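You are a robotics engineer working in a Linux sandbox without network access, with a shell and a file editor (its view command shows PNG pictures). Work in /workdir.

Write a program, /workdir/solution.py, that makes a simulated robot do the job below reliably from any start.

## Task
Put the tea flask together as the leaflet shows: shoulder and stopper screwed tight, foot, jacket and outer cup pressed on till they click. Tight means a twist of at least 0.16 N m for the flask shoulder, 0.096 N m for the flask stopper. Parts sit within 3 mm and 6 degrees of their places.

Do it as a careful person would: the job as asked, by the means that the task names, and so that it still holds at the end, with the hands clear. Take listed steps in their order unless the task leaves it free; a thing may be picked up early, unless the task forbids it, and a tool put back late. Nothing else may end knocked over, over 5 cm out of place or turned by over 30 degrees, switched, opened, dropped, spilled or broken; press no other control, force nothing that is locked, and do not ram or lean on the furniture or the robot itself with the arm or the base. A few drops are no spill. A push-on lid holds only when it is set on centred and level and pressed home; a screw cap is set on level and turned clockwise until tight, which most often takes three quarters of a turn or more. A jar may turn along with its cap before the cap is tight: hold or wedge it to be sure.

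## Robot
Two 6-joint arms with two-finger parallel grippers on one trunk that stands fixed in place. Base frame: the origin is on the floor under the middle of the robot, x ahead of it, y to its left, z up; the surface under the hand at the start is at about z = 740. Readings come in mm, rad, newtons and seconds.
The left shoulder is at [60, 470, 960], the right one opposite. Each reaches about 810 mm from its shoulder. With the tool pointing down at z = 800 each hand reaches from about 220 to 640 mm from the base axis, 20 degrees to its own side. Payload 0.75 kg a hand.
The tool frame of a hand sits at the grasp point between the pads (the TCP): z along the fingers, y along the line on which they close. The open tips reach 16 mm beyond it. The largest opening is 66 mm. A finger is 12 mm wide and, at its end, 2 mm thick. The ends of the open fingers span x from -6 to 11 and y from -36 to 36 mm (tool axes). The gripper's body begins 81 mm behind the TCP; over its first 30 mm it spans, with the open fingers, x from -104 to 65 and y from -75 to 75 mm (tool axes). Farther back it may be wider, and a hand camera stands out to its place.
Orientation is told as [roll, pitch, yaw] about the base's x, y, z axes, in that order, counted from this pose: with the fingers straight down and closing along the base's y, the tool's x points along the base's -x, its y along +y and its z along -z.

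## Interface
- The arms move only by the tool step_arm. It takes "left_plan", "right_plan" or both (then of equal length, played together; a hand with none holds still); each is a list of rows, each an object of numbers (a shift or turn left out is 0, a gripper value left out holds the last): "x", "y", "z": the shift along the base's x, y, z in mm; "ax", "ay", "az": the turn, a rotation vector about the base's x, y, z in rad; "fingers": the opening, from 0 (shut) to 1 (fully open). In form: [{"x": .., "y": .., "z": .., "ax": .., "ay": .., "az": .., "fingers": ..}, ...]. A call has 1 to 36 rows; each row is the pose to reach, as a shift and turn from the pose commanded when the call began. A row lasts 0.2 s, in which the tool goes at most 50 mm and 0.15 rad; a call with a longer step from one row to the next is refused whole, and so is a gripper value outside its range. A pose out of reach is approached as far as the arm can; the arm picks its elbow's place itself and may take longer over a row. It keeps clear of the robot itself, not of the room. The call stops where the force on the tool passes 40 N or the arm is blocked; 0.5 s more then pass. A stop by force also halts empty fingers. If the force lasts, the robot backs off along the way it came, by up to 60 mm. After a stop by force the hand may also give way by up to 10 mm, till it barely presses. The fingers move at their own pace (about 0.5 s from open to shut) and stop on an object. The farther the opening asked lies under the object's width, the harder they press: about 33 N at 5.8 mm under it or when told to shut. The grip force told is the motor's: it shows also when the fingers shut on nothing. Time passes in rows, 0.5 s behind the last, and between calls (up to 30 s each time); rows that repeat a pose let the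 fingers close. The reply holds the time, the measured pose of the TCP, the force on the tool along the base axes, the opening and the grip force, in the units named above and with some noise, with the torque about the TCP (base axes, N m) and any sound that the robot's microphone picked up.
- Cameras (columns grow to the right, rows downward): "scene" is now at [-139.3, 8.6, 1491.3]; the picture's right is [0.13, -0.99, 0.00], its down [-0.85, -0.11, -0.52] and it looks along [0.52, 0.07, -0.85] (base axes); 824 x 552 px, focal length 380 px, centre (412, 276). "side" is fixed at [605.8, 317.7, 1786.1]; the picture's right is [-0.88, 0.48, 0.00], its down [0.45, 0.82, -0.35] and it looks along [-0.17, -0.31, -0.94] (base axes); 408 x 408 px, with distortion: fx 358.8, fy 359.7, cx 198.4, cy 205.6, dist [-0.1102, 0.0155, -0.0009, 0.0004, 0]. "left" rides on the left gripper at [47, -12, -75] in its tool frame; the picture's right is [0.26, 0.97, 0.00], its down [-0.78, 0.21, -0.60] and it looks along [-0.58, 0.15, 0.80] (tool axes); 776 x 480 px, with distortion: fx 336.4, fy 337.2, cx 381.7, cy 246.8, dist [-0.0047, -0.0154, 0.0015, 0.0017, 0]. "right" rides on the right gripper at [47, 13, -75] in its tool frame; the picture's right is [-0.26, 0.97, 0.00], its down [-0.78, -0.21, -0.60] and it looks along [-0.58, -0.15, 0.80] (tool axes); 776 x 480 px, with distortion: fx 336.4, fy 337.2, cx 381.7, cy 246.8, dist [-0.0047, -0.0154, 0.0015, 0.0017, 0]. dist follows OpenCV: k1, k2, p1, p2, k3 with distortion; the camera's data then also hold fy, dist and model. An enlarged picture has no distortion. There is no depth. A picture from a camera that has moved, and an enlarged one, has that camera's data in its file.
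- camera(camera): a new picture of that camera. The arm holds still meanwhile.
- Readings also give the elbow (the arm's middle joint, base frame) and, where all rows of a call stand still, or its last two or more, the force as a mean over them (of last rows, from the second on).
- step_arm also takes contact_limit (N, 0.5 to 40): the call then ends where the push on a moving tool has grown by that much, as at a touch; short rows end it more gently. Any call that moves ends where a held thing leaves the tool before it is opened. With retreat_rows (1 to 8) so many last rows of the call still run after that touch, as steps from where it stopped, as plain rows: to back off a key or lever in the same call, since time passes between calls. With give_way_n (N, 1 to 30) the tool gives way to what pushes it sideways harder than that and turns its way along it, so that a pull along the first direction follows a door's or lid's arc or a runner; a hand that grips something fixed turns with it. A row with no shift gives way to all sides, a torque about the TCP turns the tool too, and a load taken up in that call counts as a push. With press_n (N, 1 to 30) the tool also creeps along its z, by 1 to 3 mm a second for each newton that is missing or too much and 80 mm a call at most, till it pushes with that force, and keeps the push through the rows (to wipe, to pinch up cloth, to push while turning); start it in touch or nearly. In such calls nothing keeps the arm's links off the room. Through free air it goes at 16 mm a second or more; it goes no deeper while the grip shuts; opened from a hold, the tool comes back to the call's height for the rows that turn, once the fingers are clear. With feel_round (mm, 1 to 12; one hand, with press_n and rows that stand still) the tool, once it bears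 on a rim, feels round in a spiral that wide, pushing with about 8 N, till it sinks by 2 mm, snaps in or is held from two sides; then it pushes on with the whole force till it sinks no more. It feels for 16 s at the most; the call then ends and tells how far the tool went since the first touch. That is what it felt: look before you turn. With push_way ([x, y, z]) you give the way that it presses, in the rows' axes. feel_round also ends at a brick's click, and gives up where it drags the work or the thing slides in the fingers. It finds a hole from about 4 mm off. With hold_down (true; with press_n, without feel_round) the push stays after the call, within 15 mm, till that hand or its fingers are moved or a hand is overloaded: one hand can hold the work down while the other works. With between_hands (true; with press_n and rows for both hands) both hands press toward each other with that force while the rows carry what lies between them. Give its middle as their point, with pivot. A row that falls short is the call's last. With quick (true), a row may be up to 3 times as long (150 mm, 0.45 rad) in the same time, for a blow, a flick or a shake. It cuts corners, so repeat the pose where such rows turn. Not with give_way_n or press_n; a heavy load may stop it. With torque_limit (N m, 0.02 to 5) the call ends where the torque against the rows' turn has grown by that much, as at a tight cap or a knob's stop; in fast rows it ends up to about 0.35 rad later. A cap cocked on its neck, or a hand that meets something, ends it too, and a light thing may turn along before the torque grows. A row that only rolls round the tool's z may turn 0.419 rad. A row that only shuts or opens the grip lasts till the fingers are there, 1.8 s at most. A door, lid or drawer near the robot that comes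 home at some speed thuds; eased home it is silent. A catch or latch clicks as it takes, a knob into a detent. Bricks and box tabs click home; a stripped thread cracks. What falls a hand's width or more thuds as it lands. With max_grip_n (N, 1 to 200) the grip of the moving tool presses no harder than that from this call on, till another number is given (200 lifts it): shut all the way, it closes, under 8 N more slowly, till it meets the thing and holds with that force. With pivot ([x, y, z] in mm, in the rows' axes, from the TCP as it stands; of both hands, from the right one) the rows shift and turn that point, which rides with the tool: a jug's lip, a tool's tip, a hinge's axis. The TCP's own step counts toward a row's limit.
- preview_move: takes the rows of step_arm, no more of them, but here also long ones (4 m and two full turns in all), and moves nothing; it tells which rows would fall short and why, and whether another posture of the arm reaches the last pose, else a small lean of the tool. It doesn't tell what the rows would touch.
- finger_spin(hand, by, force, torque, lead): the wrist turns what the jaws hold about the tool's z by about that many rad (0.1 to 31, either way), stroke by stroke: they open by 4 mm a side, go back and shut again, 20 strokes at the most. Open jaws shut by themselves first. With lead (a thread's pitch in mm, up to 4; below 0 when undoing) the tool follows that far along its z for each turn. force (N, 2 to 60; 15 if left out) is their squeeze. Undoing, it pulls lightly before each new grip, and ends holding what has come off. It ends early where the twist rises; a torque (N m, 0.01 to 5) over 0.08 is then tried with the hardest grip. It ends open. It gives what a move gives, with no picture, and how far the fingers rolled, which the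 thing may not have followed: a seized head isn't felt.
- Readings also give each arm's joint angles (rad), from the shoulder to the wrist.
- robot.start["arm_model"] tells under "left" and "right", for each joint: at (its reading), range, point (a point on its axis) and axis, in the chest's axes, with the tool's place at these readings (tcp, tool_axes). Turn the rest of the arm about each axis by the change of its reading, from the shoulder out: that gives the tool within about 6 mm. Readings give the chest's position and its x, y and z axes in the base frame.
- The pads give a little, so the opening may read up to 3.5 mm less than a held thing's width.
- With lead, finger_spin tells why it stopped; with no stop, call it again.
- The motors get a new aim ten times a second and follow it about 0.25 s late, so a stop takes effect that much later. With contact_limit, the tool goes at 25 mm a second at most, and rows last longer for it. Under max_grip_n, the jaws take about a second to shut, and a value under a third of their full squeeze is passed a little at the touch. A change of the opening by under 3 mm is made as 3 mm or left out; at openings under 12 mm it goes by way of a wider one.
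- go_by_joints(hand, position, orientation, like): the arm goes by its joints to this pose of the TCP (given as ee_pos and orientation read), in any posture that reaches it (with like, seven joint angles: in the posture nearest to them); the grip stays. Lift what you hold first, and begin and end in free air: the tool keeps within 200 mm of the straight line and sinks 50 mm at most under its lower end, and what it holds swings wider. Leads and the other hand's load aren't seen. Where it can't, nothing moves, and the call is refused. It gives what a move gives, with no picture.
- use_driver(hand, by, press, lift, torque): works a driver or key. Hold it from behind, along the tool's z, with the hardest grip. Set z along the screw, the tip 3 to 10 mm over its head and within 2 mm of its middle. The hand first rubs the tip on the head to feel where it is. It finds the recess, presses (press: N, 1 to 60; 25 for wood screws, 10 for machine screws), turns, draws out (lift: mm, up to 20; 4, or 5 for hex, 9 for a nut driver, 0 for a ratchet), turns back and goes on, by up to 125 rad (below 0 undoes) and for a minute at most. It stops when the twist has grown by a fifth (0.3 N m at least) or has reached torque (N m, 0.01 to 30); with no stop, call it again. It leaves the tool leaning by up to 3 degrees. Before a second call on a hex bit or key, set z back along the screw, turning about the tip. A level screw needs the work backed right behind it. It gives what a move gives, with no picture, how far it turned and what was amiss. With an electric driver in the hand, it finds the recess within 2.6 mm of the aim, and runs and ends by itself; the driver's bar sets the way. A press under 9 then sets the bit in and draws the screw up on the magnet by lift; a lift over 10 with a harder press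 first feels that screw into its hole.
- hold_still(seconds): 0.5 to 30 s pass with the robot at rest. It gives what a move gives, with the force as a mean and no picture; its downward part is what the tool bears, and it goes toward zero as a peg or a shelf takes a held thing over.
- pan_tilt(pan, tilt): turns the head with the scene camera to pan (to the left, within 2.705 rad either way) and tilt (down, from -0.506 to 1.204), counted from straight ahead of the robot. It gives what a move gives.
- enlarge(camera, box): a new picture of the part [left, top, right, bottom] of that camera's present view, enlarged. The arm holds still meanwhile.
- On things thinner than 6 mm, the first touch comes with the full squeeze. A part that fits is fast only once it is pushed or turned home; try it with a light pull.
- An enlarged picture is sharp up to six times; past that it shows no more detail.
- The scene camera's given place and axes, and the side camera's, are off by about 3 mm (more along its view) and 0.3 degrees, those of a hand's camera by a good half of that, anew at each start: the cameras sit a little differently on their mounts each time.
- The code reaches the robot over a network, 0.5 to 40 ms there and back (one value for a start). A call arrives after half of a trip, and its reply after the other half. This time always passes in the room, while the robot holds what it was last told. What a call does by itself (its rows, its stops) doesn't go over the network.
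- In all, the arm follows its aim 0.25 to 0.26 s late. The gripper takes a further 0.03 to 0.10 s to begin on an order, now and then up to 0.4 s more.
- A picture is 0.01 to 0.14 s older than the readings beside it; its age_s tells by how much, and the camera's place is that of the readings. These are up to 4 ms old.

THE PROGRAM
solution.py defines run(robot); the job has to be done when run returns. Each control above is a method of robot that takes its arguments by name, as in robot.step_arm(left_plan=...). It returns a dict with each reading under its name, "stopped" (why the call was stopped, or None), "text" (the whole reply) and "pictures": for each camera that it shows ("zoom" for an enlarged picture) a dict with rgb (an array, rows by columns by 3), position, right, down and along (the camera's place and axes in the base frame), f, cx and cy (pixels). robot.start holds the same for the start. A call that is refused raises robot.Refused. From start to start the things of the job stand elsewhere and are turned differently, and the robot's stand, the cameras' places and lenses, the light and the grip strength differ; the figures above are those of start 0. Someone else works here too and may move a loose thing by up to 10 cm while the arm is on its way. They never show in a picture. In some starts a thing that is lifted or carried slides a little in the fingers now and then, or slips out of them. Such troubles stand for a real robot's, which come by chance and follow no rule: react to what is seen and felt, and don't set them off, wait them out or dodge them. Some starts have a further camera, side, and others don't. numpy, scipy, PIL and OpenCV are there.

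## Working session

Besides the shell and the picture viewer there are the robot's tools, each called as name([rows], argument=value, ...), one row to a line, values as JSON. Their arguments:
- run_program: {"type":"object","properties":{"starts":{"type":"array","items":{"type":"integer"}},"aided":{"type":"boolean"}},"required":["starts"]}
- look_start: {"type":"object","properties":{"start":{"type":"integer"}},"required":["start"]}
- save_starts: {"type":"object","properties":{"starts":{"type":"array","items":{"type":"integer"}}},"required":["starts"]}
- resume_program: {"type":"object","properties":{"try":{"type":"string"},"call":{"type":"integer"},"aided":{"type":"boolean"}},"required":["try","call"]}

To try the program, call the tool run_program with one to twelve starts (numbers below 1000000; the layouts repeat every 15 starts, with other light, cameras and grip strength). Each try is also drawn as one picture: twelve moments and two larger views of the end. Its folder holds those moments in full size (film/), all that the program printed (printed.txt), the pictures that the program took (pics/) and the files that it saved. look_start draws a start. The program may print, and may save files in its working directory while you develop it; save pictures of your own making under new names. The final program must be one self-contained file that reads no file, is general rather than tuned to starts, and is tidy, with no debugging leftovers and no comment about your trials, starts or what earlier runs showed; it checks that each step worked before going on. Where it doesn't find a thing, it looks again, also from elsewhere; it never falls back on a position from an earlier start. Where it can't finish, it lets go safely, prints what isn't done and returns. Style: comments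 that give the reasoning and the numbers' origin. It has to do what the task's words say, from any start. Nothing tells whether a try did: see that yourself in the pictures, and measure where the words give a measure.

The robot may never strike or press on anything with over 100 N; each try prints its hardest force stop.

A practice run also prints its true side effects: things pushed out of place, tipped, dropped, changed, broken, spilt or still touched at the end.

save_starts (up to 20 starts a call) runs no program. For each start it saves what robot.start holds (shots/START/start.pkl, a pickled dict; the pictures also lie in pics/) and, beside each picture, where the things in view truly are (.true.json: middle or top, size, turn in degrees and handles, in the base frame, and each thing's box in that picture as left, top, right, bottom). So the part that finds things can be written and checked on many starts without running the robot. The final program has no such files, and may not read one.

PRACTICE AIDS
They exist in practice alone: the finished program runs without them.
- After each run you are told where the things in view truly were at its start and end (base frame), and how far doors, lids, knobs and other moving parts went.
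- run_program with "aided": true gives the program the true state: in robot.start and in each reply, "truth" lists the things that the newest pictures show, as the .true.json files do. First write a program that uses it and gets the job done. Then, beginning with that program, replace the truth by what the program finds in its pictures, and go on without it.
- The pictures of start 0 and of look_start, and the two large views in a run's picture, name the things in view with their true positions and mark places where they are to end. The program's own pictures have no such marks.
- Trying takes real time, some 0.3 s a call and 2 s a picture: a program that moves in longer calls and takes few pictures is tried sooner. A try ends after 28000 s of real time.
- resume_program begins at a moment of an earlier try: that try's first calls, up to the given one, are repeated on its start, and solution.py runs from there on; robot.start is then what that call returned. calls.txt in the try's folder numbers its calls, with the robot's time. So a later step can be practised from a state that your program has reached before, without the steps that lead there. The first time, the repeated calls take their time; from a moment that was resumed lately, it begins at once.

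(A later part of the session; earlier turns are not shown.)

```bash
cd /workdir/dev; ls; wc -l src/*; cat src/70_handle.py
```

```text
N0.pkl
__pycache__
a_.py
bak
build.py
cap.py
cap_027_start10.pkl
cap_027_start12.pkl
cap_027_start13.pkl
cap_027_start4.pkl
cap_027_start6.pkl
cap_027_start7.pkl
cap_027_start8.pkl
cap_027_start9.pkl
cases.py
dbg.py
dr.sh
dry.py
e_.py
ed.py
errs.pkl
exp.py
fall.py
fit0.py
hooks.py
kin.py
lg.sh
load.py
mkwalls.py
mont.py
obs.pkl
off.py
ov.py
prof0.py
scr.py
src
st1.py
sv.py
t1.py
t10.py
t11.py
t111.py
t111b.py
t12.py
t13.py
t14.py
t15.py
t16.py
t17.py
t2.py
t3.py
t4.py
t5.py
t6.py
t7.py
t8.py
t9.py
ts.py
tsv.py
walls.pkl
    82 src/10_geom.py
   128 src/20_shapes.py
   128 src/25_parts.py
   267 src/30_vision.py
   262 src/40_arm.py
   395 src/50_plan.py
    90 src/55_eyes.py
   166 src/60_survey.py
   293 src/70_handle.py
   254 src/80_fit.py
   151 src/90_job.py
  2216 total
# ---------------------------------------------------------------- handling

# Resting there, the arms leave the scene camera a free view of the table.
REST = {'left': pose((340, 640, 1020), DOWN), 'right': pose((320, -540, 1020), DOWN)}
TABLE_MIDDLE = np.array([500.0, 150.0, TABLE])


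class Handler:
    """Finds parts, takes them and sets them down."""

    def __init__(self, robot):
        self.robot = robot
        self.left, self.right = self.arms = Arm(robot, 'left'), Arm(robot, 'right')
        self.bench = Bench(self.left, self.right)
        self.watching, self.all_seen = None, False
        if restore(self): return  #dbg
        for arm in self.arms:
            arm.settle(arm.posture(REST[arm.name]))
            arm.fingers(OPEN)
        self.eyes = Eyes(robot, self.arms)
        for arm in self.arms:
            self.eyes.calibrate(arm)

    # ---- moving about

    def travel(self, arm, T):
        goal = arm.posture(T)
        if goal is None:
            raise Trouble(f'the {arm.name} arm cannot reach there')
        if arm is self.right:
            self.watching = None
        route = self.bench.route(arm, goal)
        arm.expect(goal)
        arm.swing(route)

    def resting(self, arm):
        return norm(arm.T[:3, 3] - REST[arm.name][:3, 3]) < 40

    def rest(self, arm):
        if not self.resting(arm):
            self.travel(arm, REST[arm.name])

    # ---- finding

    def neighbours(self, point, but=()):
        return [thing.body() for thing in self.bench.things()
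                if thing not in but and norm((thing.centre - point)[:2]) < 170]

    def flask(self, middle, but=None, slide=3):
        """What is built so far as one body, which leans as its last part does and may have slid."""
        parts = [part for part in self.bench.built if part is not but]
        T = pose(self.bench.site, turn_onto(Z, parts[-1].axis))
        shapes = [shape.moved(carried(inv(T) @ part.T, shape.at) - shape.at) for part in parts for shape in part.shapes]
        return Body(shapes, T, (slide, slide, 0), 0, carried(inv(T), middle))

    def find_flask(self, view):
        """The flask in the picture, with or without the next part on it, whichever fits better."""
        bench = self.bench
        following = bench.parts[len(bench.built)]
        more = [shape.moved(following.seat * Z) for shape in following.shapes[:1]]
        for reach, enough in ((20, 0.6), (120, 0.6), (4, 0.35)):
            flasks = [self.flask(bench.site / 2 + bench.built[-1].centre / 2, slide=reach) for _ in range(2)]
            flasks[1].shapes = flasks[1].shapes + more
            supports = [search([view], [flask], [], [(flask, flask, on_table(reach))]) for flask in flasks]
            log('flask', flasks[0].offset()[:2], flasks[1].offset()[:2], np.array(supports))  #dbg
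            if max(supports) > enough:
                flask = flasks[np.argmax(supports)]
                bench.slide_flask(flask.offset()[:3])
                return flask
        raise Trouble('the flask is not to be seen standing')

    def survey(self):
        """Finds everything anew, large parts first, with the arms out of the way."""
        bench = self.bench
        for arm in self.arms:
            self.rest(arm)
        ground, found = Ground(self.eyes.overview()), []
        keep_overview(ground.view)  #dbg
        if bench.built:
            found.append(self.find_flask(ground.view))
            ground.explain(found[0])
        for part in sorted(bench.parts[len(bench.built):], key=lambda part: -part.radius * part.height):
            was = part.T  #dbg
            T = ground.find(part, found, part.fallen)
            if T is None and not part.fallen:
                T = ground.find(part, found, True)
            if T is None:
                T = ground.find(part, found, False, fringe=True)
            # What was on the flask, or where the flask now hides it, is taken to be there still.
            if T is not None or not (ground.hides(part) or (part.T is not None and bench.on_flask(part))):
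                part.T = T
            if T is not None:
                part.fallen = not part.long and part.axis[2] < 0.7
                found.append(part.body())
                ground.explain(found[-1])
            if was is None or part.T is None or norm(was - part.T) > 4: log('found', part.name, None if part.T is None else (part.centre, part.axis), true(part))  #dbg
        lumps, walls = ground.obstacles()
        bench.lumps = lumps + [lump for lump in bench.lumps if ground.hides(lump)]
        # A part that has not been found may be among the walls, so these are kept only once all are.
        if not self.all_seen:
            bench.walls, self.all_seen = walls, all(part.T is not None for part in bench.parts)
        show('survey', [ground.view], found + [lump.body() for lump in bench.lumps])  #dbg

    def glance(self):
        """Someone may have moved any part: if one that is in view is missing, all are looked for."""
        view, bodies = self.eyes.from_head(TABLE_MIDDLE, 850), [thing.body() for thing in self.bench.things()]
        for part in self.bench.loose():
            body, others = part.body((1.5, 1.5, 0)), [body for body in bodies if body.shapes is not part.shapes]
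            fit([view], [body], others, (2, 1.4, 1))
            support, count = view.support(body, others)
            if count and support < 0.5: log('glance', part.name, support, count)  #dbg
            if count > 14 and support < 0.3:
                return self.survey()

    def locate(self, part):
        """Looks for a part where it has been set down, which is blind work and may be 25 mm off."""
        view = self.eyes.from_head(part.centre, 280)
        body, others = part.body((15, 15, 0), (0, 0, 0.1)), self.neighbours(part.centre, [part])
        support = search([view], [body], others, [(body, body, on_table(35))])
        show(f'locate {part.name}', [view], [body], others)  #dbg
        log('locate', part.name, body.offset()[:2], support, true(part))  #dbg
        if support > 0.75:
            part.T = body.T
        else:
            self.survey()

    def seek(self, part):
        """Looks with the hands' cameras where the scene camera does not see: behind the flask,
        along the robot's deck and in the far corners."""
        bench = self.bench
        for target in [bench.site[:2] + (170, 30)] * bool(bench.built) + [(260, 200), (260, -150), (620, 450), (620, -220)]:
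            arm, target = self.left if target[1] > 50 else self.right, np.r_[target, TABLE]
            outward = bearing(target - arm.shoulder)
            options = [(abs(aside), pose(target + 320 * Z - 210 * level(outward + aside), tool_axes(outward + aside)))
                       for aside in (0, 0.5, -0.5, 1, -1)]
            T = cheapest(options, lambda T: bench.rate(arm, [T], OPEN))[0]
            if T is not None:
                self.travel(arm, T)
                ground, others = Ground(self.eyes.from_hand(arm, target, 2000)), [thing.body() for thing in bench.things()]
                for body in others:
                    ground.explain(body)
                part.T = ground.find(part, others, True)
                show(f'seek {part.name}', [ground.view], [] if part.T is None else [part.body()])  #dbg
                self.rest(arm)
                if part.T is not None:
                    return
        raise Trouble(f'the {part.name} is nowhere to be seen')

    # ---- taking and setting down

    def sight(self, arm, part, reach, wider=False):
        """Finds the part in the hand's own picture, which shows where the hand truly is."""
        size = 1.4 * max(2 * part.radius, part.height) + 30 + 2 * reach
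        # The wrist's play swings the hand sideways: the height of one that points down is known best.
        spread = reach / 3 * np.array([1, 1, 0.35 + 0.65 * norm(arm.T[:2, 2])])
        view = self.eyes.from_hand(arm, part.centre, size, spread, reach / 8 * DEG)
        bodies, others = [part.body()], self.neighbours(part.centre, [part, *self.bench.built])
        if self.bench.built:
            (bodies if self.bench.on_flask(part) else others).append(self.flask(part.centre, but=part, slide=0))
        # A search goes sideways; where it fails, the camera may be nearer or farther than thought.
        outcomes = []
        for nearer in (0, 0.5, -0.5):
            view.T = shifted(view.first, nearer * reach * view.first[:3, 2])
            outcomes.append((search([view], bodies, others, [(bodies[-1], view, sideways(view, reach))]), view.T))
            if outcomes[-1][0] > 0.86:
                break
        support, view.T = max(outcomes, key=lambda outcome: outcome[0])
        show(f'sight {part.name}', [view], bodies, others)  #dbg
        log('sight', arm.name, part.name, view.offset()[:3], view.offset()[3:] / DEG, 'support', support)  #dbg
        if support > 0.56:
            self.eyes.learn(arm, view)
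        elif wider:
            self.sight(arm, part, reach + 20)
        else:
            raise Trouble(f'the {part.name} is not where it was')

    def steer(self, arm, part, grip, back, tolerance):
        """Moves and looks till the fingers are that far back from the grip, within the tolerance."""
        for attempt in range(6):
            goal = backed(part.T @ grip.tool, back)
            miss = carried(inv(goal), carried(arm.T, TIP)) - TIP
            tilt = angle_between(arm.T[:3, 2], goal[:3, 2])
            log('  miss', back, miss, tilt / DEG)  #dbg
            if np.abs(miss * [1, 1, 0.8]).max() < tolerance * (1 + attempt / 5) and tilt < tolerance * DEG:
                return
            arm.home_in(goal, TIP, tolerance)
            self.sight(arm, part, 8)
        raise Trouble(f'the hand does not get round the {part.name}')

    def close_in(self, arm, part, grip):
        """Brings the open fingers round the part in three stages, looking at each."""
        self.travel(arm, backed(part.T @ grip.tool, grip.depth + 35))
        arm.fingers(opening_for(grip.width))
        # A part that is not found has most likely been moved, but not in the flask or at a second go.
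        self.sight(arm, part, 28, wider=self.bench.on_flask(part) or len(self.bench.misses) > 1)
        for back, tolerance in ((grip.depth + 35, 7.0), (grip.depth + 6, 1.8), (0, 1.1)):
            self.steer(arm, part, grip, back, tolerance)
        arm.remember(part.centre)

    def grasp(self, arm, part, grip):
        self.close_in(arm, part, grip)
        arm.fingers(0, part.squeeze)
        log('gripped', part.name, arm.opening, grip.width)  #dbg
        # The pads give, so the opening reads up to 3.5 mm too little.
        if not max(grip.width - 6, 0.3) < arm.opening < grip.width + 1.5:
            raise Trouble(f'the fingers missed the {part.name}')
        arm.held, arm.grip, part.taken = part, inv(arm.T) @ part.T, grip

    def take(self, arm, part, grip):
        self.rest(self.right if arm is self.left else self.left)
        self.bench.misses.append(part.T @ grip.tool)
        self.grasp(arm, part, grip)
        self.bench.misses.pop()
        part.source = part.T
        arm.slide(shifted(arm.T, 40 * Z))
        self.check_grip(arm)

    def check_grip(self, arm):
        """Measures how the part lies in the fingers. The soft boot goes oval there and fits poorly."""
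        part = arm.held
        view = self.eyes.from_hand(arm, part.centre, 1.4 * max(2 * part.radius, part.height) + 40)
        for reach in (5, 15):
            body = part.body(0.4 * reach, 0.6 * reach * DEG)
            support = search([view], [body], [], [(body, body, sideways(view, reach))])
            show(f'held {part.name}', [view], [body])  #dbg
            log('held', part.name, body.offset()[:3], body.offset()[3:] / DEG, support, arm.opening, true(part))  #dbg
            if support > 0.3 and part.name == 'boot':
                return
            if support > 0.6:
                part.T, arm.grip = body.T, inv(arm.T) @ body.T
                return
        raise Trouble(f'the {part.name} has slid in the fingers')

    def lower(self, arm, depths):
        """Goes down to these depths in turn; tells whether it came to bear on something. On the
        way down through free air, friction reads as 2 to 3 N; a touch adds 1.5 N for each mm."""
        start, free = arm.tool(arm.aim), [3.5]
        for depth in depths:
            arm.slide(shifted(start, -depth * Z), touching=True, free_yaw=True)
            log('  lower', depth, arm.T[:3, 3] - start[:3, 3] + depth * Z, arm.force)  #dbg
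            if arm.force[2] > np.median(free) + 3.2 or arm.T[2, 3] - start[2, 3] + depth > 5:
                arm.bear(shifted(start, (arm.T[2, 3] - start[2, 3]) * Z), 0)
                return True
            free.append(max(arm.force[2], 2))
        return False

    def let_go(self, arm, depth):
        """Opens the fingers and draws them back clear of the part."""
        arm.held = None
        arm.fingers(opening_for(arm.opening))
        arm.slide(backed(arm.T, depth + 25))

    def set_down(self, arm, goal):
        part = arm.held
        self.travel(arm, shifted(goal, 40 * Z) @ inv(arm.grip))
        arm.slide(shifted(goal, 14 * Z) @ inv(arm.grip))
        if not self.lower(arm, np.arange(2, 42, 2.5)):
            raise Trouble(f'the {part.name} did not meet the table')
        part.T = pose(np.r_[part.T[:2, 3], goal[2, 3]], goal[:3, :3])
        self.let_go(arm, part.taken.depth)
        arm.slide(shifted(arm.T, 50 * Z), pace=20)

    def ferry(self, part, plan):
        arm, grip, goal = plan
        log('ferry', part.name, arm.name, 'lean', angle_between(-Z, (part.T @ grip.tool)[:3, 2]) / DEG, part.centre, '->', goal[:3, 3])  #dbg
        self.take(arm, part, grip)
        self.set_down(arm, goal)
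        self.locate(part)

    def make_room(self, part, needed, possible):
        for other, spots in self.bench.hindrances(part, needed, possible):
            plan = self.bench.plan_ferry(other, spots, lambda: True)
            if plan:
                return self.ferry(other, plan)
        # Where nothing can be moved out of the way, less room has to do, or a grip that has failed.
        if self.bench.near < NEAR / 2:
            raise Trouble(f'the hands have no room to work on the {part.name}')
        self.bench.near, self.bench.misses = self.bench.near - 3, []

    def bring(self, part, spots, wanted):
        """One step toward having the part on one of the spots, lying as is wanted: straight there,
        or to where it lies handy, or else something that is in the way goes."""
        def planned():
            return bench.plan_ferry(part, spots, wanted) or (not handy() and bench.plan_ferry(part, bench.spots(part, 720), handy))
        bench, handy = self.bench, functools.partial(self.bench.handy, part)
        plan = planned()
        if plan:
            return self.ferry(part, plan)
        # To reach far, a hand leans, and then lies low on the near side of the part.
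        toward = min((arm.shoulder - part.centre for arm in self.arms), key=norm)
        under_hand = part.centre + np.clip(norm(toward[:2]) - 600, 0, 110) * level(bearing(toward))
        lanes = bench.lanes()[slice(2) if handy() else slice(2, 4)]
        self.make_room(part, np.array([part.centre, under_hand, *lanes]), planned)
```

```bash
cd /workdir/dev; cat src/90_job.py; cat build.py; cat exp.py; cat lg.sh
```

```text
# --------------------------------------------------------------------- job


class Job(Fitter):
    """Builds the flask part by part. Each attempt begins with what the cameras show, so after
    any trouble it is enough to free the hands, look again and go on from there."""

    def found(self, part):
        if part.T is None:
            self.seek(part)
        return part

    def set_boot(self, boot):
        """Chooses where to build, clears that place and brings the boot there."""
        bench = self.bench
        for _ in range(12):
            self.glance()
            self.found(boot)
            bench.choose_site()
            part = next(bench.in_the_way(), None)
            if part:
                self.bring(part, bench.spots(part, 600), lambda: bench.can_take(part, [self.left], later=True))
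            elif boot.axis[2] > 0.7 and norm(boot.T[:3, 3] - bench.site) < 1:
                return
            else:
                self.bring(boot, [(0, bench.site[:2])], lambda: boot.axis[2] > 0.7)
        raise Trouble('no place to build has been cleared')

    def fetch(self, part):
        """Gets the part into the left hand in a way that it can be put in."""
        bench = self.bench
        for _ in range(7):
            self.glance()
            grip = bench.plan_mount(self.found(part))
            hold = functools.partial(bench.plan_hold, away=[part], alone=True)
            if part.twist and not hold():
                self.make_room(part, bench.lanes()[2:], hold)
            elif grip:
                return self.take(self.left, part, grip)
            else:
                reach = 560 if part.twist or part.click or part.long else 630
                self.bring(part, bench.spots(part, reach), lambda: bench.plan_mount(part))
        raise Trouble(f'the {part.name} cannot be brought within reach')

    def left_on_flask(self, part):
        """Whether an earlier attempt has left the part on the flask; if so it is measured there."""
        bench = self.bench
        if part.goal is None or not (part.T is None or bench.on_flask(part) or part.distances(bench.site + 10 * Z) < 30):
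            return False
        if part.T is None or not bench.on_flask(part) or part.excess < -3:
            part.T = pose(bench.site + (part.seat + 3) * Z, part.goal[:3, :3])
        try:
            self.inspect(part, part.seat + 10, 8 + abs(part.excess))
        except Trouble:
            part.T = None
        return part.T is not None

    def reseat(self, part):
        """Goes back to a part that is on the flask but not home."""
        arm = self.left
        if part.prod and (part.entered or not part.pinch):
            return self.push_down(part)
        self.grasp(arm, part, self.bench.plan_regrip(part))
        if not part.entered:
            arm.slide(shifted(arm.T, 6 * Z))
            self.inspect(part, part.gates[-1], 8)
            self.enter(part)
        elif part.long:
            self.straighten(part)
        # Fingers slide from about 19 N on; on a neck, they do so till their tips bear on the step under it.
        self.drive_home(part, 8 if part.neck else 2)

    def mount(self, part):
        if not self.left_on_flask(part):
            self.fetch(part)
            self.left.heard = ''
            self.offer(part)
            self.drive_home(part)
        for attempt in itertools.count():
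            if self.seated(part):
                break
            if attempt == 3:
                raise Trouble(f'the {part.name} does not sit as it should')
            self.reseat(part)
        # Every part but the liner comes to rest level, and the jacket sets that upright too.
        if part.name != 'liner':
            part.T = turned(part.T, turn_onto(part.axis, Z), part.centre)
        part.T = shifted(part.T, -part.excess * Z)
        if part.name == 'jacket':
            self.bench['liner'].T = shifted(part.T, (self.bench['liner'].seat - part.seat) * Z)

    def free_hand(self, arm):
        """What has entered the flask stays there; anything else goes back where it was taken."""
        part = arm.held
        if part and not (self.bench.on_flask(part) and part.entered):
            arm.slide(shifted(arm.T, (part.gates[0] + 10 - part.seat - part.excess if self.bench.on_flask(part) else 15) * Z))
            arm.settle(arm.q)
            self.set_down(arm, part.source)
        elif not self.resting(arm):
            self.let_go(arm, 40)
        # A stop of one arm also changes what the other is commanded to.
        arm.settle(arm.q)

    def recover(self):
        """Frees the hands. Where the foot or the jacket has been taken off again, the step before
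        is gone over: the boot may have been moved, or the liner left askew."""
        bench = self.bench
        for arm in self.arms:
            self.free_hand(arm)
        part = bench.parts[len(bench.built)]
        if part.name in ('foot', 'jacket') and part.goal is not None and (part.long if part.T is None else not bench.on_flask(part)):
            bench.built.pop()
            part.goal = None

    def clear_away(self):
        """Leaves the hands empty and at rest, as far as that can be done safely."""
        for arm in self.arms:
            for action in (self.free_hand, self.rest):
                try:
                    action(arm)
                except (Trouble, self.robot.Refused) as trouble:
                    print(trouble)

    def build(self):
        """Gives the parts that are not in place."""
        bench, troubles, troubled = self.bench, collections.Counter(), False
        while len(bench.built) < len(bench.parts) and max(troubles.values(), default=0) < 8:
            try:
                if troubled:
                    self.recover()
                if troubled or not bench.built:
                    self.survey()
                part, troubled = bench.parts[len(bench.built)], False
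                checkpoint(self, part.name)  #dbg
                (self.mount if bench.built else self.set_boot)(part)
                bench.built.append(part)
                bench.near, bench.misses = NEAR, []
                if part.name == STOP_AFTER: break  #dbg
            except (Trouble, self.robot.Refused) as trouble:
                part, troubled = bench.parts[len(bench.built)], True
                troubles[part] += 1
                print(f'{part.name}: {trouble}')
                log('TROUBLE', part.name, trouble)  #dbg
        self.clear_away()
        return bench.parts[len(bench.built):]


def run(robot):
    robot = Spy(robot)  #dbg
    left_out = Job(robot).build()
    print('Not put in: ' + ', '.join(part.name for part in left_out) if left_out else 'The flask is together.')
"""python3 build.py final | python3 build.py KEY=VALUE ..."""
import glob, sys
src = [open(f).read().strip('\n') for f in sorted(glob.glob('/workdir/dev/src/*.py'))]
text = '\n\n\n'.join(src) + '\n'
if sys.argv[1:] == ['final']:
    text = ''.join(l for l in text.splitlines(True) if not l.rstrip().endswith('#dbg'))
else:
    cfg = dict(EXP='None', RESUME='None', STOP_AFTER='None', SITE='(390, 120)'); cfg.update(a.split('=', 1) for a in sys.argv[1:])
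    text += '\n\n' + ''.join(f'{k} = {v}\n' for k, v in cfg.items()) + open('/workdir/dev/hooks.py').read() + (open('/workdir/dev/exp.py').read() if cfg['EXP'] != 'None' else '')
compile(text, 'solution.py', 'exec')
open('/workdir/solution.py', 'w').write(text); print(len(text.splitlines()), 'lines')
_run = run
def which(robot):
    for n in range(15):
        s = pickle.load(open(f'/workdir/shots/{n}/start.pkl', 'rb'))
        if norm(np.subtract(s['left_ee_pos'], robot.start['left_ee_pos'])) < 0.6 and norm(np.subtract(s['pictures']['scene']['position'], robot.start['pictures']['scene']['position'])) < 0.3: return n
def inject(seed):
    r, send, todo = np.random.default_rng(seed), Arm.send, {'foot', 'cushion', 'strainer', 'shoulder', 'stopper', 'inner cup', 'outer cup'}
    offer = Fitter.offer
    def offer2(self, part):
        LAST['offer'] = part.name
        offer(self, part)
    def send2(self, orders, fingers=None, **k):
        if self.held and self.held.name in todo and LAST.get('offer') == self.held.name and len(orders) > 6:
            todo.remove(self.held.name)
            send(self, orders[:int(len(orders) * r.uniform(0.55, 0.95))])
            log('INJECT', self.held.name, self.held.centre, self.held.axis)
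            part, self.held = self.held, None
            send(self, [self.order] * 4, OPEN)
            part.T, part.fallen = None, True
            raise Trouble('injected: the held thing left the tool')
        send(self, orders, fingers, **k)
    Arm.send, Fitter.offer = send2, offer2
def flips(robot, names):
    job = Job(Spy(robot)); b = job.bench; job.survey(); b.chosen = np.array([300., -300, 740])
    def upright(p):
        for _ in range(6):
            try:
                job.found(p)
                if p.axis[2] > 0.7: return True
                job.bring(p, b.spots(p, 620), lambda: p.axis[2] > 0.7)
                if abs(p.axis[2]) < 0.7:
                    for a in job.arms: job.rest(a)
                    keep_overview(job.eyes.overview())
            except Trouble as t:
                log('TROUBLE', p.name, t); job.recover(); p.fallen = True; job.survey()
    done = []
    for name in names:
        real = b[name]; i = b.parts.index(real); h = real.height; F = pose(h * Z, turn(np.pi * X)); b.near, b.misses = NEAR, []
        twin = Part(name, [(r, h - z) for r, z in real.shapes[0].section[::-1]], pinch=((0, 0, h - 6), 4, real.base), squeeze=real.squeeze)
        twin.T, b.parts[i] = real.T @ F, twin
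        ok = upright(twin); log('FLIPPED', name, ok, true(twin)); done.append((real, twin, i, F))
    for a in job.arms: job.rest(a)
    keep_overview(job.eyes.overview())
    for real, twin, i, F in done:
        b.parts[i], real.T, real.fallen = real, None if twin.T is None else twin.T @ F, True
    checkpoint(job, 'flipped')
    for real, twin, i, F in done:
        b.near, b.misses = NEAR, []
        ok = upright(real); log('RIGHTED', real.name, ok, true(real))
def run(robot):
    n = which(robot)
    if n == 0: return flips(robot, ['inner cup', 'cushion', 'shoulder', 'strainer', 'outer cup'])
    if n == 3: return flips(robot, ['outer cup', 'foot', 'cushion', 'inner cup', 'stopper'])
    if n in (2, 8): inject(n)
    _run(robot)
#!/bin/bash
# lg.sh RUN FROM TO PATTERN [width]
awk -v a=$2 -v b=$3 '$1+0>=a && $1+0<=b' /workdir/runs/$1/log.txt | grep -E "$4" | sed -E 's/size \[[^]]*\]//; s/\.0([],])/\1/g; s/\[ +/[/g; s/ +/ /g' | cut -c1-${5:-130}
```

```bash
cd /workdir/dev; cat src/10_geom.py src/40_arm.py src/60_survey.py
```

```text
"""Put the tea flask together."""
import collections
import functools
import itertools

import cv2
import numpy as np
from scipy.spatial import cKDTree
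from scipy.spatial.transform import Rotation

# ---------------------------------------------------------------- geometry
# Lengths are in mm, angles in rad, poses are 4 x 4 matrices in the base frame.

TABLE = 740.0
X, Y, Z = np.eye(3)
DEG = np.pi / 180
norm, inv = np.linalg.norm, np.linalg.inv


class Trouble(Exception):
    """A step did not go as it should; it may be tried again."""


def unit(v):
    return np.asarray(v, float) / norm(v)


def turn(vector):
    return Rotation.from_rotvec(vector).as_matrix()


def turn_vector(R):
    return Rotation.from_matrix(R).as_rotvec()


def turn_onto(a, b):
    """The smallest turn that takes the unit vector a to b."""
    axis = np.cross(a, b)
    if norm(axis) < 1e-9:
        return np.eye(3) if a @ b > 0 else turn(np.pi * unit(np.cross(a, [.6, .8, .1])))
    return turn(unit(axis) * np.arctan2(norm(axis), a @ b))


def angle_between(a, b):
    return np.arctan2(norm(np.cross(a, b)), a @ b)


def pose(place=(0, 0, 0), R=np.eye(3)):
    T = np.eye(4)
    T[:3, :3], T[:3, 3] = R, place
    return T


def shifted(T, by):
    return pose(T[:3, 3] + by, T[:3, :3])


def backed(T, by):
    """The tool's pose drawn back along its fingers."""
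    return shifted(T, -by * T[:3, 2])


def turned(T, R, about):
    return pose(about + R @ (T[:3, 3] - about), R @ T[:3, :3])


def carried(T, points):
    return np.asarray(points, float) @ T[:3, :3].T + T[:3, 3]


def tool_axes(heading, lean=0.0):
    """Fingers down, then leant forward along the heading; the camera is at the rear."""
    return turn(heading * Z) @ turn((np.pi - lean) * Y)


def bearing(v):
    return np.arctan2(v[1], v[0])


def level(angle):
    return np.array([np.cos(angle), np.sin(angle), 0.0])

# -------------------------------------------------------------------- arms

# Link lengths and the crank in the upper arm, fitted to the joint and pose readings.
UPPER_ARM, FOREARM, WRIST, CRANK = 305.9, 300.0, 199.7, 0.1965
# The joints' ranges less a margin; the elbow also keeps away from being straight. The shoulder's
# end has no margin, because it bounds the reach.
LOWEST = np.array([-2.9, -1.7, 0.42, -2.9, -1.72, -2.93])
HIGHEST = np.array([2.9, 1.218, 2.9, 2.9, 2.08, 2.93])
# N mm per rad, from pushing on the table.
STIFFNESS = np.array([255, 255, 255, 120, 120, 120]) * 1000.0
# How far the joints' readings and the scene camera are mostly off, by the hands' cameras.
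JOINT_ERRORS, CAMERA_ERROR = np.array([0.45, 0.45, 0.45, 2.2, 1.4, 1.6]) * DEG, 4.5
DOWN = np.diag([-1.0, 1.0, -1.0])
OPEN = 66.0
TIP = np.array([4.0, 0.0, 15.0])


def spin(axis, angles):
    return turn(np.multiply.outer(angles, axis))


def difference(A, B):
    """The shift and the turn that take pose A to pose B."""
    return np.r_[B[:3, 3] - A[:3, 3], turn_vector(B[:3, :3] @ A[:3, :3].T)]


def eased(count):
    """Shares of a way, from 0 to 1, for a move that starts and ends slowly."""
    return (1 - np.cos(np.linspace(0, np.pi, int(count) + 2))) / 2


class Arm:
    """One arm. The rows it sends are worked out joint by joint, because each joint stops short
    of its order by a lag that depends on the way it last moved.

    read    the joint angles as read          offset  what the cameras show them to be off by
    order   the joint angles last ordered     aim     the true angles which that was to give
    held    the part in the fingers           grip    that part's pose in the tool frame
    """

    def __init__(self, robot, name):
        self.robot, self.name = robot, name
        left = name == 'left'
        self.shoulder = np.array([60.0, 470.0 if left else -470.0, 960.0])
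        self.signs = np.array([-1, 1, 1, -1, 1, -1]) if left else np.ones(6)
        self.offset, self.errors, self.held, self.grip, self.heard = np.zeros(6), [], None, None, ''
        self.side, self.extra_lag = np.ones(6, int), np.zeros((2, 6))
        self.note(robot.start)
        self.order, self.aim = self.read, self.q

    # ---- kinematics

    def links(self, q):
        """The elbow, the wrist and the tool's axes, for one posture or many."""
        q = np.asarray(q).T
        swing = spin(Z, q[0])
        elbow = self.shoulder + UPPER_ARM * (swing @ spin(Y, q[1] + CRANK))[..., 2]
        fore = swing @ spin(Y, q[1] + q[2])
        return elbow, elbow + FOREARM * fore[..., 2], fore @ spin(Z, q[3]) @ spin(Y, q[4]) @ spin(Z, q[5])

    def tool(self, q):
        _, wrist, R = self.links(q)
        return pose(wrist + WRIST * R[:, 2], R)

    def jacobian(self, q):
        elbow, wrist, R = self.links(q)
        across, fore = level(q[0] + np.pi / 2), unit(wrist - elbow)
        axes = np.array([Z, across, across, fore, turn(q[3] * fore) @ across, R[:, 2]])
        points = np.array([self.shoulder, self.shoulder, elbow, wrist, wrist, wrist])
        return np.c_[np.cross(axes, wrist + WRIST * R[:, 2] - points), axes].T

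    def posture(self, T):
        """Joint angles for a pose, with the forearm rolled least; None if out of reach."""
        reach = T[:3, 3] - WRIST * T[:3, 2] - self.shoulder
        span = norm(reach)
        if not 50 < span < UPPER_ARM + FOREARM:
            return None
        slope = np.arctan2(norm(reach[:2]), reach[2])
        upper = slope - np.arccos((UPPER_ARM ** 2 + span ** 2 - FOREARM ** 2) / (2 * UPPER_ARM * span))
        fore = slope + np.arccos((FOREARM ** 2 + span ** 2 - UPPER_ARM ** 2) / (2 * FOREARM * span))
        M = (spin(Z, bearing(reach)) @ spin(Y, fore)).T @ T[:3, :3]
        s = 1 if M[0, 2] > 0 else -1
        q = np.array([bearing(reach), upper - CRANK, fore - upper + CRANK, np.arctan2(s * M[1, 2], s * M[0, 2]),
                      s * np.arccos(np.clip(M[2, 2], -1, 1)), np.arctan2(s * M[2, 1], -s * M[2, 0])])
        return q if ((q > LOWEST) & (q < HIGHEST)).all() else None

    def slack(self, q):
        """How much farther the arm could stretch."""
        reach = self.links(q)[1] - self.shoulder
        out, up = norm(reach[..., :2], axis=-1), reach[..., 2]
        slope = np.minimum(np.arctan2(out, up), HIGHEST[1] + CRANK)
        return FOREARM - np.hypot(out - UPPER_ARM * np.sin(slope), up - UPPER_ARM * np.cos(slope))

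    def solve(self, T, near, free_yaw=False, damping=6.0):
        """Joint angles near the given ones that put the tool at T. The damping keeps a straight
        wrist from whirling; so does leaving the turn about the vertical free, where it is."""
        weights, q = np.array([1, 1, 1, 150, 150, 15 if free_yaw else 150]), near
        for _ in range(4):
            J = np.r_[self.jacobian(q) * weights[:, None], damping * np.eye(6)]
            q = q + np.linalg.lstsq(J, np.r_[difference(self.tool(q), T) * weights, damping * (near - q)], None)[0]
        return q

    # ---- state

    @property
    def q(self):
        return self.read + self.offset

    @property
    def T(self):
        return self.tool(self.q)

    def note(self, reply):
        name = self.name
        angles = Rotation.from_euler('xyz', reply[name + '_orientation'])
        self.read_pose = pose(reply[name + '_ee_pos'], angles.as_matrix() @ DOWN)
        self.read = self.solve(self.read_pose, self.signs * np.delete(reply[name + '_joint angles'], 2), damping=50)
        self.force = np.array(reply.get(name + '_mean force', reply[name + '_ft_force']))
        self.moment = np.array(reply[name + '_moment'])
        self.opening = reply[name + '_opening']
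        self.heard += reply['text']
        if self.held:
            self.held.T = self.T @ self.grip

    def learn(self, T):
        """Takes T as the tool's true pose."""
        change = self.solve(T, self.q, damping=20) - self.q
        self.offset, self.aim = self.offset + change, self.aim + change

    def causes(self, q, point):
        """How each cause of error, at its usual size, shifts and turns the tool at that point:
        the six joints' readings, and the place of the scene camera."""
        J = self.jacobian(q)
        J[:3] += np.cross(J[3:].T, point - self.tool(q)[:3, 3]).T
        return np.c_[J * JOINT_ERRORS, CAMERA_ERROR * np.eye(6, 3)]

    def remember(self, point):
        """Notes what the tool is off by at the point where a camera has measured it. The parts
        are round, so they tell least about the turn round the vertical."""
        move = self.T @ inv(self.tool(self.read))
        error = np.r_[carried(move, point) - point, turn_vector(move[:3, :3])]
        self.errors.append(np.c_[self.causes(self.read, point), error] / np.c_[[1.5, 1.5, 1.5, DEG, DEG, 3 * DEG]])

    def expect(self, q):
        """Sets the offsets for a new posture from the causes that best explain all errors so far.
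        An error that does not fit, as when a part was not where it was thought, counts for less."""
        errors, T = np.reshape(self.errors, (-1, 6, 10)), self.tool(q)
        weights = np.ones(len(errors))
        for _ in range(4):
            rows = np.r_[np.eye(9, 10), (errors * weights[:, None, None]).reshape(-1, 10)]
            sizes = np.linalg.lstsq(rows[:, :9], rows[:, 9], None)[0]
            weights = 1 / np.hypot(1, norm(errors @ np.r_[sizes, -1], axis=1) / 4)
        error = self.causes(q, T[:3, 3]) @ sizes
        change = self.solve(pose(T[:3, 3] + error[:3], turn(error[3:]) @ T[:3, :3]), q, damping=40) - q - self.offset
        self.offset, self.aim = self.offset + change, self.aim + change

    def lag(self, q):
        """Reading less order at rest, for the side each joint last moved to. Measured by moving
        to and fro; the shoulder's friction grows with the load on it."""
        _, wrist, R = self.links(q)
        lever = norm((wrist + WRIST / 2 * R[:, 2] - self.shoulder)[:2])
        rising = np.array([-0.17, 0.17, 0.05, -0.1, -0.13, -0.05])
        falling = np.array([0.13, 0.55 + 0.0042 * lever, 0.85, 0.13, 0.33, 0.3])
        return np.where(self.side, rising, falling) * DEG + self.extra_lag[self.side, np.arange(6)]

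    # ---- moves

    def send(self, orders, fingers=None, **options):
        """Plays joint orders as rows, split to keep within a row's 50 mm and 0.15 rad."""
        poses, last = [], self.order
        for order in np.array(orders):
            order[1] = min(order[1], HIGHEST[1])
            step = difference(self.tool(last), self.tool(order))
            count = int(max(norm(step[:3]) / 42, norm(step[3:]) / 0.125, np.abs(order - last).max() / 0.14)) + 1
            poses += list(np.linspace(last, order, count + 1)[1:])
            last = order
        poses += [last] * 2
        while poses:
            count = 36 if np.abs(np.array(poses[:36]) - self.order).sum(1).max() < 2.8 else 18
            batch, poses = poses[:count], poses[count:]
            rows = [dict(zip(('x', 'y', 'z', 'ax', 'ay', 'az'), difference(self.tool(self.order), self.tool(order)).tolist()))
                    for order in batch]
            if fingers is not None:
                rows[0]['fingers'] = float(np.clip(fingers / OPEN, 0, 1))
            reply = self.robot.step_arm(**{self.name + '_plan': rows}, **options)
            self.note(reply)
            self.order = batch[-1]
            # Rows count from the commanded pose, which a stop or a row that falls short changes.
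            astray = 'out of reach' in reply['text'] or norm((self.tool(self.order) - self.read_pose)[:3, 3]) > 60
            if reply['stopped'] or astray:
                self.order, self.aim = self.read, self.q
                if self.held and 'left the tool' in (reply['stopped'] or ''):
                    self.held.T, self.held.fallen, self.held = None, True, None
                raise Trouble(f"the {self.name} arm did not get there: {reply['stopped'] or 'out of reach'}")

    def follow(self, path, touching=False):
        """Goes through the postures, the first being the present aim. Where the hand may be
        touching something, the place at which it ends up says nothing of the lag."""
        path = np.asarray(path)
        was = self.side, self.q  #dbg
        moving, steps, orders = np.ptp(path, axis=0) > 0.03 * DEG, np.diff(path, axis=0), []
        for q, step in zip(path, np.r_[steps[:1], steps]):
            self.side = np.where(moving & (step != 0), step > 0, self.side).astype(int)
            orders.append(q - self.offset - self.lag(q))
        self.send(orders)
        self.aim = path[-1]
        trace(self, was, path, touching)  #dbg
        if not touching:
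            slot = self.side, np.arange(6)
            self.extra_lag[slot] = np.clip(self.extra_lag[slot] + 0.3 * (self.q - self.aim), -DEG, DEG)
            self.aim = self.q

    def swing(self, postures):
        """Joint-space moves through the postures."""
        path = [self.aim]
        for q in postures:
            travel = max(np.abs(q - path[-1]).max() / 0.085, norm(difference(self.tool(path[-1]), self.tool(q))[:3]) / 25)
            shares = np.tile(eased(travel + 1)[1:, None], 6)
            # Rows cannot tell the two rolls of a straight wrist apart, so these wait while it is straight.
            bend = np.abs(path[-1][4] + shares[:, 4] * (q[4] - path[-1][4]))
            rolled = np.cumsum(np.diff(shares[:, 0], prepend=0) * (bend / 0.2).clip(0.1, 1) ** 2)
            shares[:, 3] = shares[:, 5] = rolled / rolled[-1]
            path += list(path[-1] + shares * (q - path[-1]))
        self.follow(path)

    def slide(self, T, touching=False, pace=8.0, free_yaw=False):
        """A straight move of about pace mm a row."""
        start, path = self.tool(self.aim), [self.aim]
        way = difference(start, T)
        for share in eased(max(norm(way[:3]), 150 * norm(way[3:])) / pace)[1:]:
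            path.append(self.solve(pose(start[:3, 3] + share * way[:3], turn(share * way[3:]) @ start[:3, :3]),
                                   path[-1], free_yaw))
        self.follow(path, touching)

    def home_in(self, T, point, tolerances, free_yaw=False):
        """A move ends about 1 mm off, by chance. This one is made again till the readings put
        that point of the tool within the tolerances, along the base axes, of its place."""
        for _ in range(5):
            self.slide(T, free_yaw=free_yaw)
            if norm((carried(self.T, point) - carried(T, point)) / tolerances) < 1:
                break

    def bear(self, T, push):
        """Stays at T and pushes straight down with about that many N: each joint is ordered on
        by as much as winds its spring up to the torque for that force."""
        self.aim = self.solve(T, self.aim, free_yaw=True)
        order = self.aim - self.offset - self.lag(self.aim) - push * self.jacobian(self.aim)[2] / STIFFNESS
        self.send(np.linspace(self.order, order, 4)[1:])

    def fingers(self, opening, squeeze=200):
        self.send([self.order] * 4, opening, max_grip_n=squeeze)

    def settle(self, q):
        """Orders a posture outright, in free air, so that the order is known again."""
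        self.side, self.extra_lag = (q > self.q).astype(int), np.zeros((2, 6))
        self.order = q - self.offset - self.lag(q)
        T = self.tool(self.order)
        self.note(self.robot.go_by_joints(
            hand=self.name, position=T[:3, 3].tolist(), like=np.insert(self.signs * self.order, 2, 0).tolist(),
            orientation=Rotation.from_matrix(T[:3, :3] @ DOWN).as_euler('xyz').tolist()))
        self.aim = self.q

# ------------------------------------------------------------------ survey

CELL, LUMP_HEIGHT = 2.0, 25.0
# Colours relative to the table's, which takes out the light and the camera's cast: the
# logarithms of brightness, of red over green and of blue over green. Measured in pictures.
STEEL, BLACK, ORANGE = (-0.25, -0.07, 0.15), (-1.28, -0.06, 0.17), (-0.37, 0.56, -0.47)
COLOURS = {'boot': (-0.56, -0.11, 0.22), 'foot': BLACK, 'cushion': (-0.23, 0.07, -0.88), 'liner': STEEL,
           'jacket': ORANGE, 'loop': (-0.7, -0.34, 0.65), 'gasket': (-0.38, -0.62, -0.32), 'strainer': STEEL,
           'shoulder': BLACK, 'stopper': (-0.58, 0.91, 0.1), 'inner cup': (0.26, -0.05, 0.08), 'outer cup': ORANGE}


def disc(diameter):
    return cv2.getStructuringElement(cv2.MORPH_ELLIPSE, (int(diameter / CELL) | 1,) * 2)


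def opened(mask, diameter):
    """The mask without what is narrower than that. Beyond its border it counts as set."""
    margin = int(diameter / CELL)
    whole = cv2.morphologyEx(np.pad(mask, margin, constant_values=True).astype('u1'), cv2.MORPH_OPEN, disc(diameter))
    return whole[margin:-margin, margin:-margin] > 0


def widened(mask, by):
    return cv2.dilate(mask.astype('u1'), disc(2 * by)) > 0


def resting_poses(part):
    """The kinds of pose in which a part may rest, each kind with its odds: short parts are laid
    out upright, and lie otherwise only after a fall. Flat rings land flat."""
    yaws, kinds = spin(Z, np.arange(24) * 15 * DEG), []
    if not part.long:
        kinds.append((1.0, yaws if len(part.shapes) > 1 else yaws[:1]))
    if not part.wall:
        kinds.append((1.0 if part.long else 0.8, yaws @ turn(np.pi / 2 * Y)))
    if not part.long and not part.wall:
        kinds.append((0.8, [turn(np.pi * X)]))
    return [(odds, [part.resting(R) for R in turns]) for odds, turns in kinds]


class Ground:
    """A picture redrawn on the table's plane, in which parts are found by colour and shape.

    busy    the cells that are not bare table     large  those of them that are far wider than a part
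    area    the cells that are searched           known  those hidden by something that has been found
    """

    def __init__(self, view):
        self.view, self.eye = view, view.T[:3, 3]
        x, y = np.meshgrid(np.arange(140, 1000, CELL), np.arange(-520, 820, CELL), indexing='ij')
        self.points = np.stack([x, y, np.full_like(x, TABLE)], -1)
        self.rays = (self.points - self.eye) / norm(self.points - self.eye, axis=2, keepdims=True)
        pixels, depths = view.project(self.points)
        seen = (depths > 1) & ((pixels > 1) & (pixels < view.size - 2)).all(2)
        logs = np.log(cv2.remap(cv2.blur(view.rgb, (3, 3)), pixels.astype('f4'), None, cv2.INTER_LINEAR) + 15.0)
        logs = logs @ np.array([[1 / 3, 1, 0], [1 / 3, -1, -1], [1 / 3, 0, 1]])
        # The table fills most of the area, and its colour changes smoothly across it.
        terms = np.stack([(x / 500) ** i * (y / 500) ** j for i in range(3) for j in range(3 - i)], -1)
        inside = seen & (x > 250) & (x < 700) & (y > -400) & (y < 650)
        self.colours = logs - np.median(logs[inside], 0)
        for _ in range(3):
            plain = inside & (norm(self.colours / [0.2, 0.06, 0.06], axis=2) < 1)
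            self.colours = logs - terms @ np.linalg.lstsq(terms[plain], logs[plain], None)[0]
        # Shadows only darken the table.
        self.busy = ~seen | (norm((self.colours + [0.2, 0, 0]) / [0.42, 0.1, 0.085], axis=2) > 1)
        labels = cv2.connectedComponents(opened(~self.busy, 14).astype('u1'))[1]
        solid = labels != np.bincount(labels[inside & (labels > 0)]).argmax()
        # A wide disc cuts corners, and a narrow one puts them back.
        self.large = opened(solid, 50) & widened(opened(solid, 170), 40)
        self.known = np.zeros_like(seen)
        self.area = seen & (x > AREA[0][0]) & (x < AREA[0][1]) & (y > AREA[1][0]) & (y < AREA[1][1])
        for blocker in view.blockers:
            self.area[self.area] = ~blocker.hides(self.points[self.area], self.eye)

    def shape_of(self, body):
        """The cells that the body covers."""
        sight = body.centre - self.eye
        extent = max(norm(np.abs(shape.at + shape.section[:, 1:] * Z - body.middle) + shape.radius * (X + Y), axis=1).max()
                     for shape in body.shapes)
        near = self.rays @ unit(sight) > np.cos(extent / norm(sight))
        near[near] = body.hides(self.points[near] - Z, self.eye)
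        return near

    def explain(self, body):
        self.known |= widened(self.shape_of(body), 3)

    def hides(self, thing):
        """Whether the place where the thing last was is largely behind what has been found."""
        shape = thing.T is not None and self.shape_of(thing.body())
        return np.any(shape) and self.known[shape].mean() > 0.4

    def under(self, cell, height):
        """The place on the table of what shows in that cell from that height."""
        point = self.points[cell]
        return (point + (self.eye - point) * height / (self.eye[2] - TABLE)) * [1, 1, 0]

    def overlaps(self, match, body, reach=15):
        """How well (0 to 1) the body's shape covers a patch of the matching colour and no more,
        at the best of the shifts up to so many cells, and that shift. In `match` a cell is 2
        where the colour is right, 1 where it is not, and 0 where that cannot be told."""
        shape = self.shape_of(body)
        if not shape.any():
            return 0.0, np.zeros(3)
        y, x, width, height = cv2.boundingRect(shape.astype('u1'))

        def cut(cells, margin):
            return np.pad(cells, 20)[x + 20 - margin:x + 20 + height + margin, y + 20 - margin:y + 20 + width + margin].astype('f4')
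        shape, match, free = cut(shape, 5), cut(match > 1, 5 + reach), cut(match > 0, 5 + reach)
        inside, around, visible = (cv2.matchTemplate(cells, mask, cv2.TM_CCORR) for cells, mask in
                                   ((match, shape), (match, widened(shape, 9).astype('f4')), (free, shape)))
        scores = inside / (np.maximum(visible, 0.6 * shape.sum()) + 2 * (around - inside))
        best = np.unravel_index(scores.argmax(), scores.shape)
        return scores.max(), CELL * np.r_[np.subtract(best, reach), 0]

    def guesses(self, part, match, kinds):
        """Rough poses, with their odds, in which the part would cover patches of its colour."""
        width = 0.5 * np.sqrt(part.radius * max(part.radius, part.height))
        patches, middle = cv2.GaussianBlur((match > 1).astype('f4'), (0, 0), width / CELL), part.height / 2 * Z
        found = []
        for _ in range(8):
            cell = np.unravel_index(patches.argmax(), patches.shape)
            if patches[cell] < 0.1:
                break
            patches[norm(self.points - self.points[cell], axis=2) < 2.2 * part.radius] = 0
            for odds, poses in kinds:
                place = self.under(cell, carried(poses[0], middle)[2] - TABLE)
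                tries = [(*self.overlaps(match, Body(part.shapes, shifted(T, place), middle=middle)), T) for T in poses]
                for overlap, shift, T in sorted(tries, key=lambda one: -one[0])[:4 if odds == 1 else 2]:
                    found.append((overlap, odds, shifted(T, place + shift)))
        found.sort(key=lambda one: -one[0])
        return [(odds, T) for overlap, odds, T in found[:12] if overlap > 0.3]

    def find(self, part, others, fallen, fringe=False):
        """The part's pose, or None. Colour tells where to try, and its edges decide. A part close
        before something large merges with it: in that `fringe` the edges must fit well."""
        spread = [0.7, 0.09, 0.12] + 0.22 * norm(COLOURS[part.name][1:]) * (Y + Z)
        free = self.area & ~self.known & (widened(~self.large, 80) if fringe else ~self.large)
        match = free * (1 + ((norm((self.colours - COLOURS[part.name]) / spread, axis=2) < 1) & self.busy))
        best, found = 0, None
        for odds, T in self.guesses(part, match, resting_poses(part)[:3 if fallen else 1]):
            lying = abs(T[2, 2]) < 0.7
            body = Body(part.shapes, T, (10, 10, 0.7 * lying), (0.02 * lying, 0.02 * lying, 0.15), part.height / 2 * Z)
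            search([self.view], [body], others, [(body, body, on_table(8 if lying else 22))])
            (support, count), overlap = self.view.support(body, others), self.overlaps(match, body, 1)[0]
            # A pose that explains more edges counts for more.
            score = odds * overlap * (support - 0.55) * count
            STATS.append((part.name, round(float(score), 2), round(float(support), 2), round(float(overlap), 2), body.centre.round(), body.T[:3, 2].round(2)))  #dbg
            if (support > 0.8 and count > 20 if fringe else support > 0.66) and overlap > 0.3 and score > best:
                best, found = score, body.T
        return found

    def obstacles(self):
        """What is neither table nor part: low lumps, and the ground taken by the tall things
        that stand at the back."""
        left_over = opened((self.busy | self.large) & ~self.known, 22)
        beside = widened(self.large, 15)
        count, labels = cv2.connectedComponents((left_over & self.area & ~beside).astype('u1'))
        lumps = []
        for blob in (labels == label for label in range(1, count)):
            # Its top, the brightest face and as high as the wooden block's, lies over ground that it covers.
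            light = self.colours[..., 0]
            top = self.under(opened(blob & (light > np.median(light[blob]) - 0.1), 10), LUMP_HEIGHT)
            top = top[(blob | self.known)[tuple(((top - self.points[0, 0])[:, :2] / CELL).round().astype(int).clip(0).T)]]
            if len(top) * CELL ** 2 > 1000:
                lumps.append(Lump(top, LUMP_HEIGHT))
        walls = self.points[::4, ::4][(left_over & beside & (self.points[..., 0] > 600))[::4, ::4]]
        return lumps, cKDTree(walls[:, :2])
```

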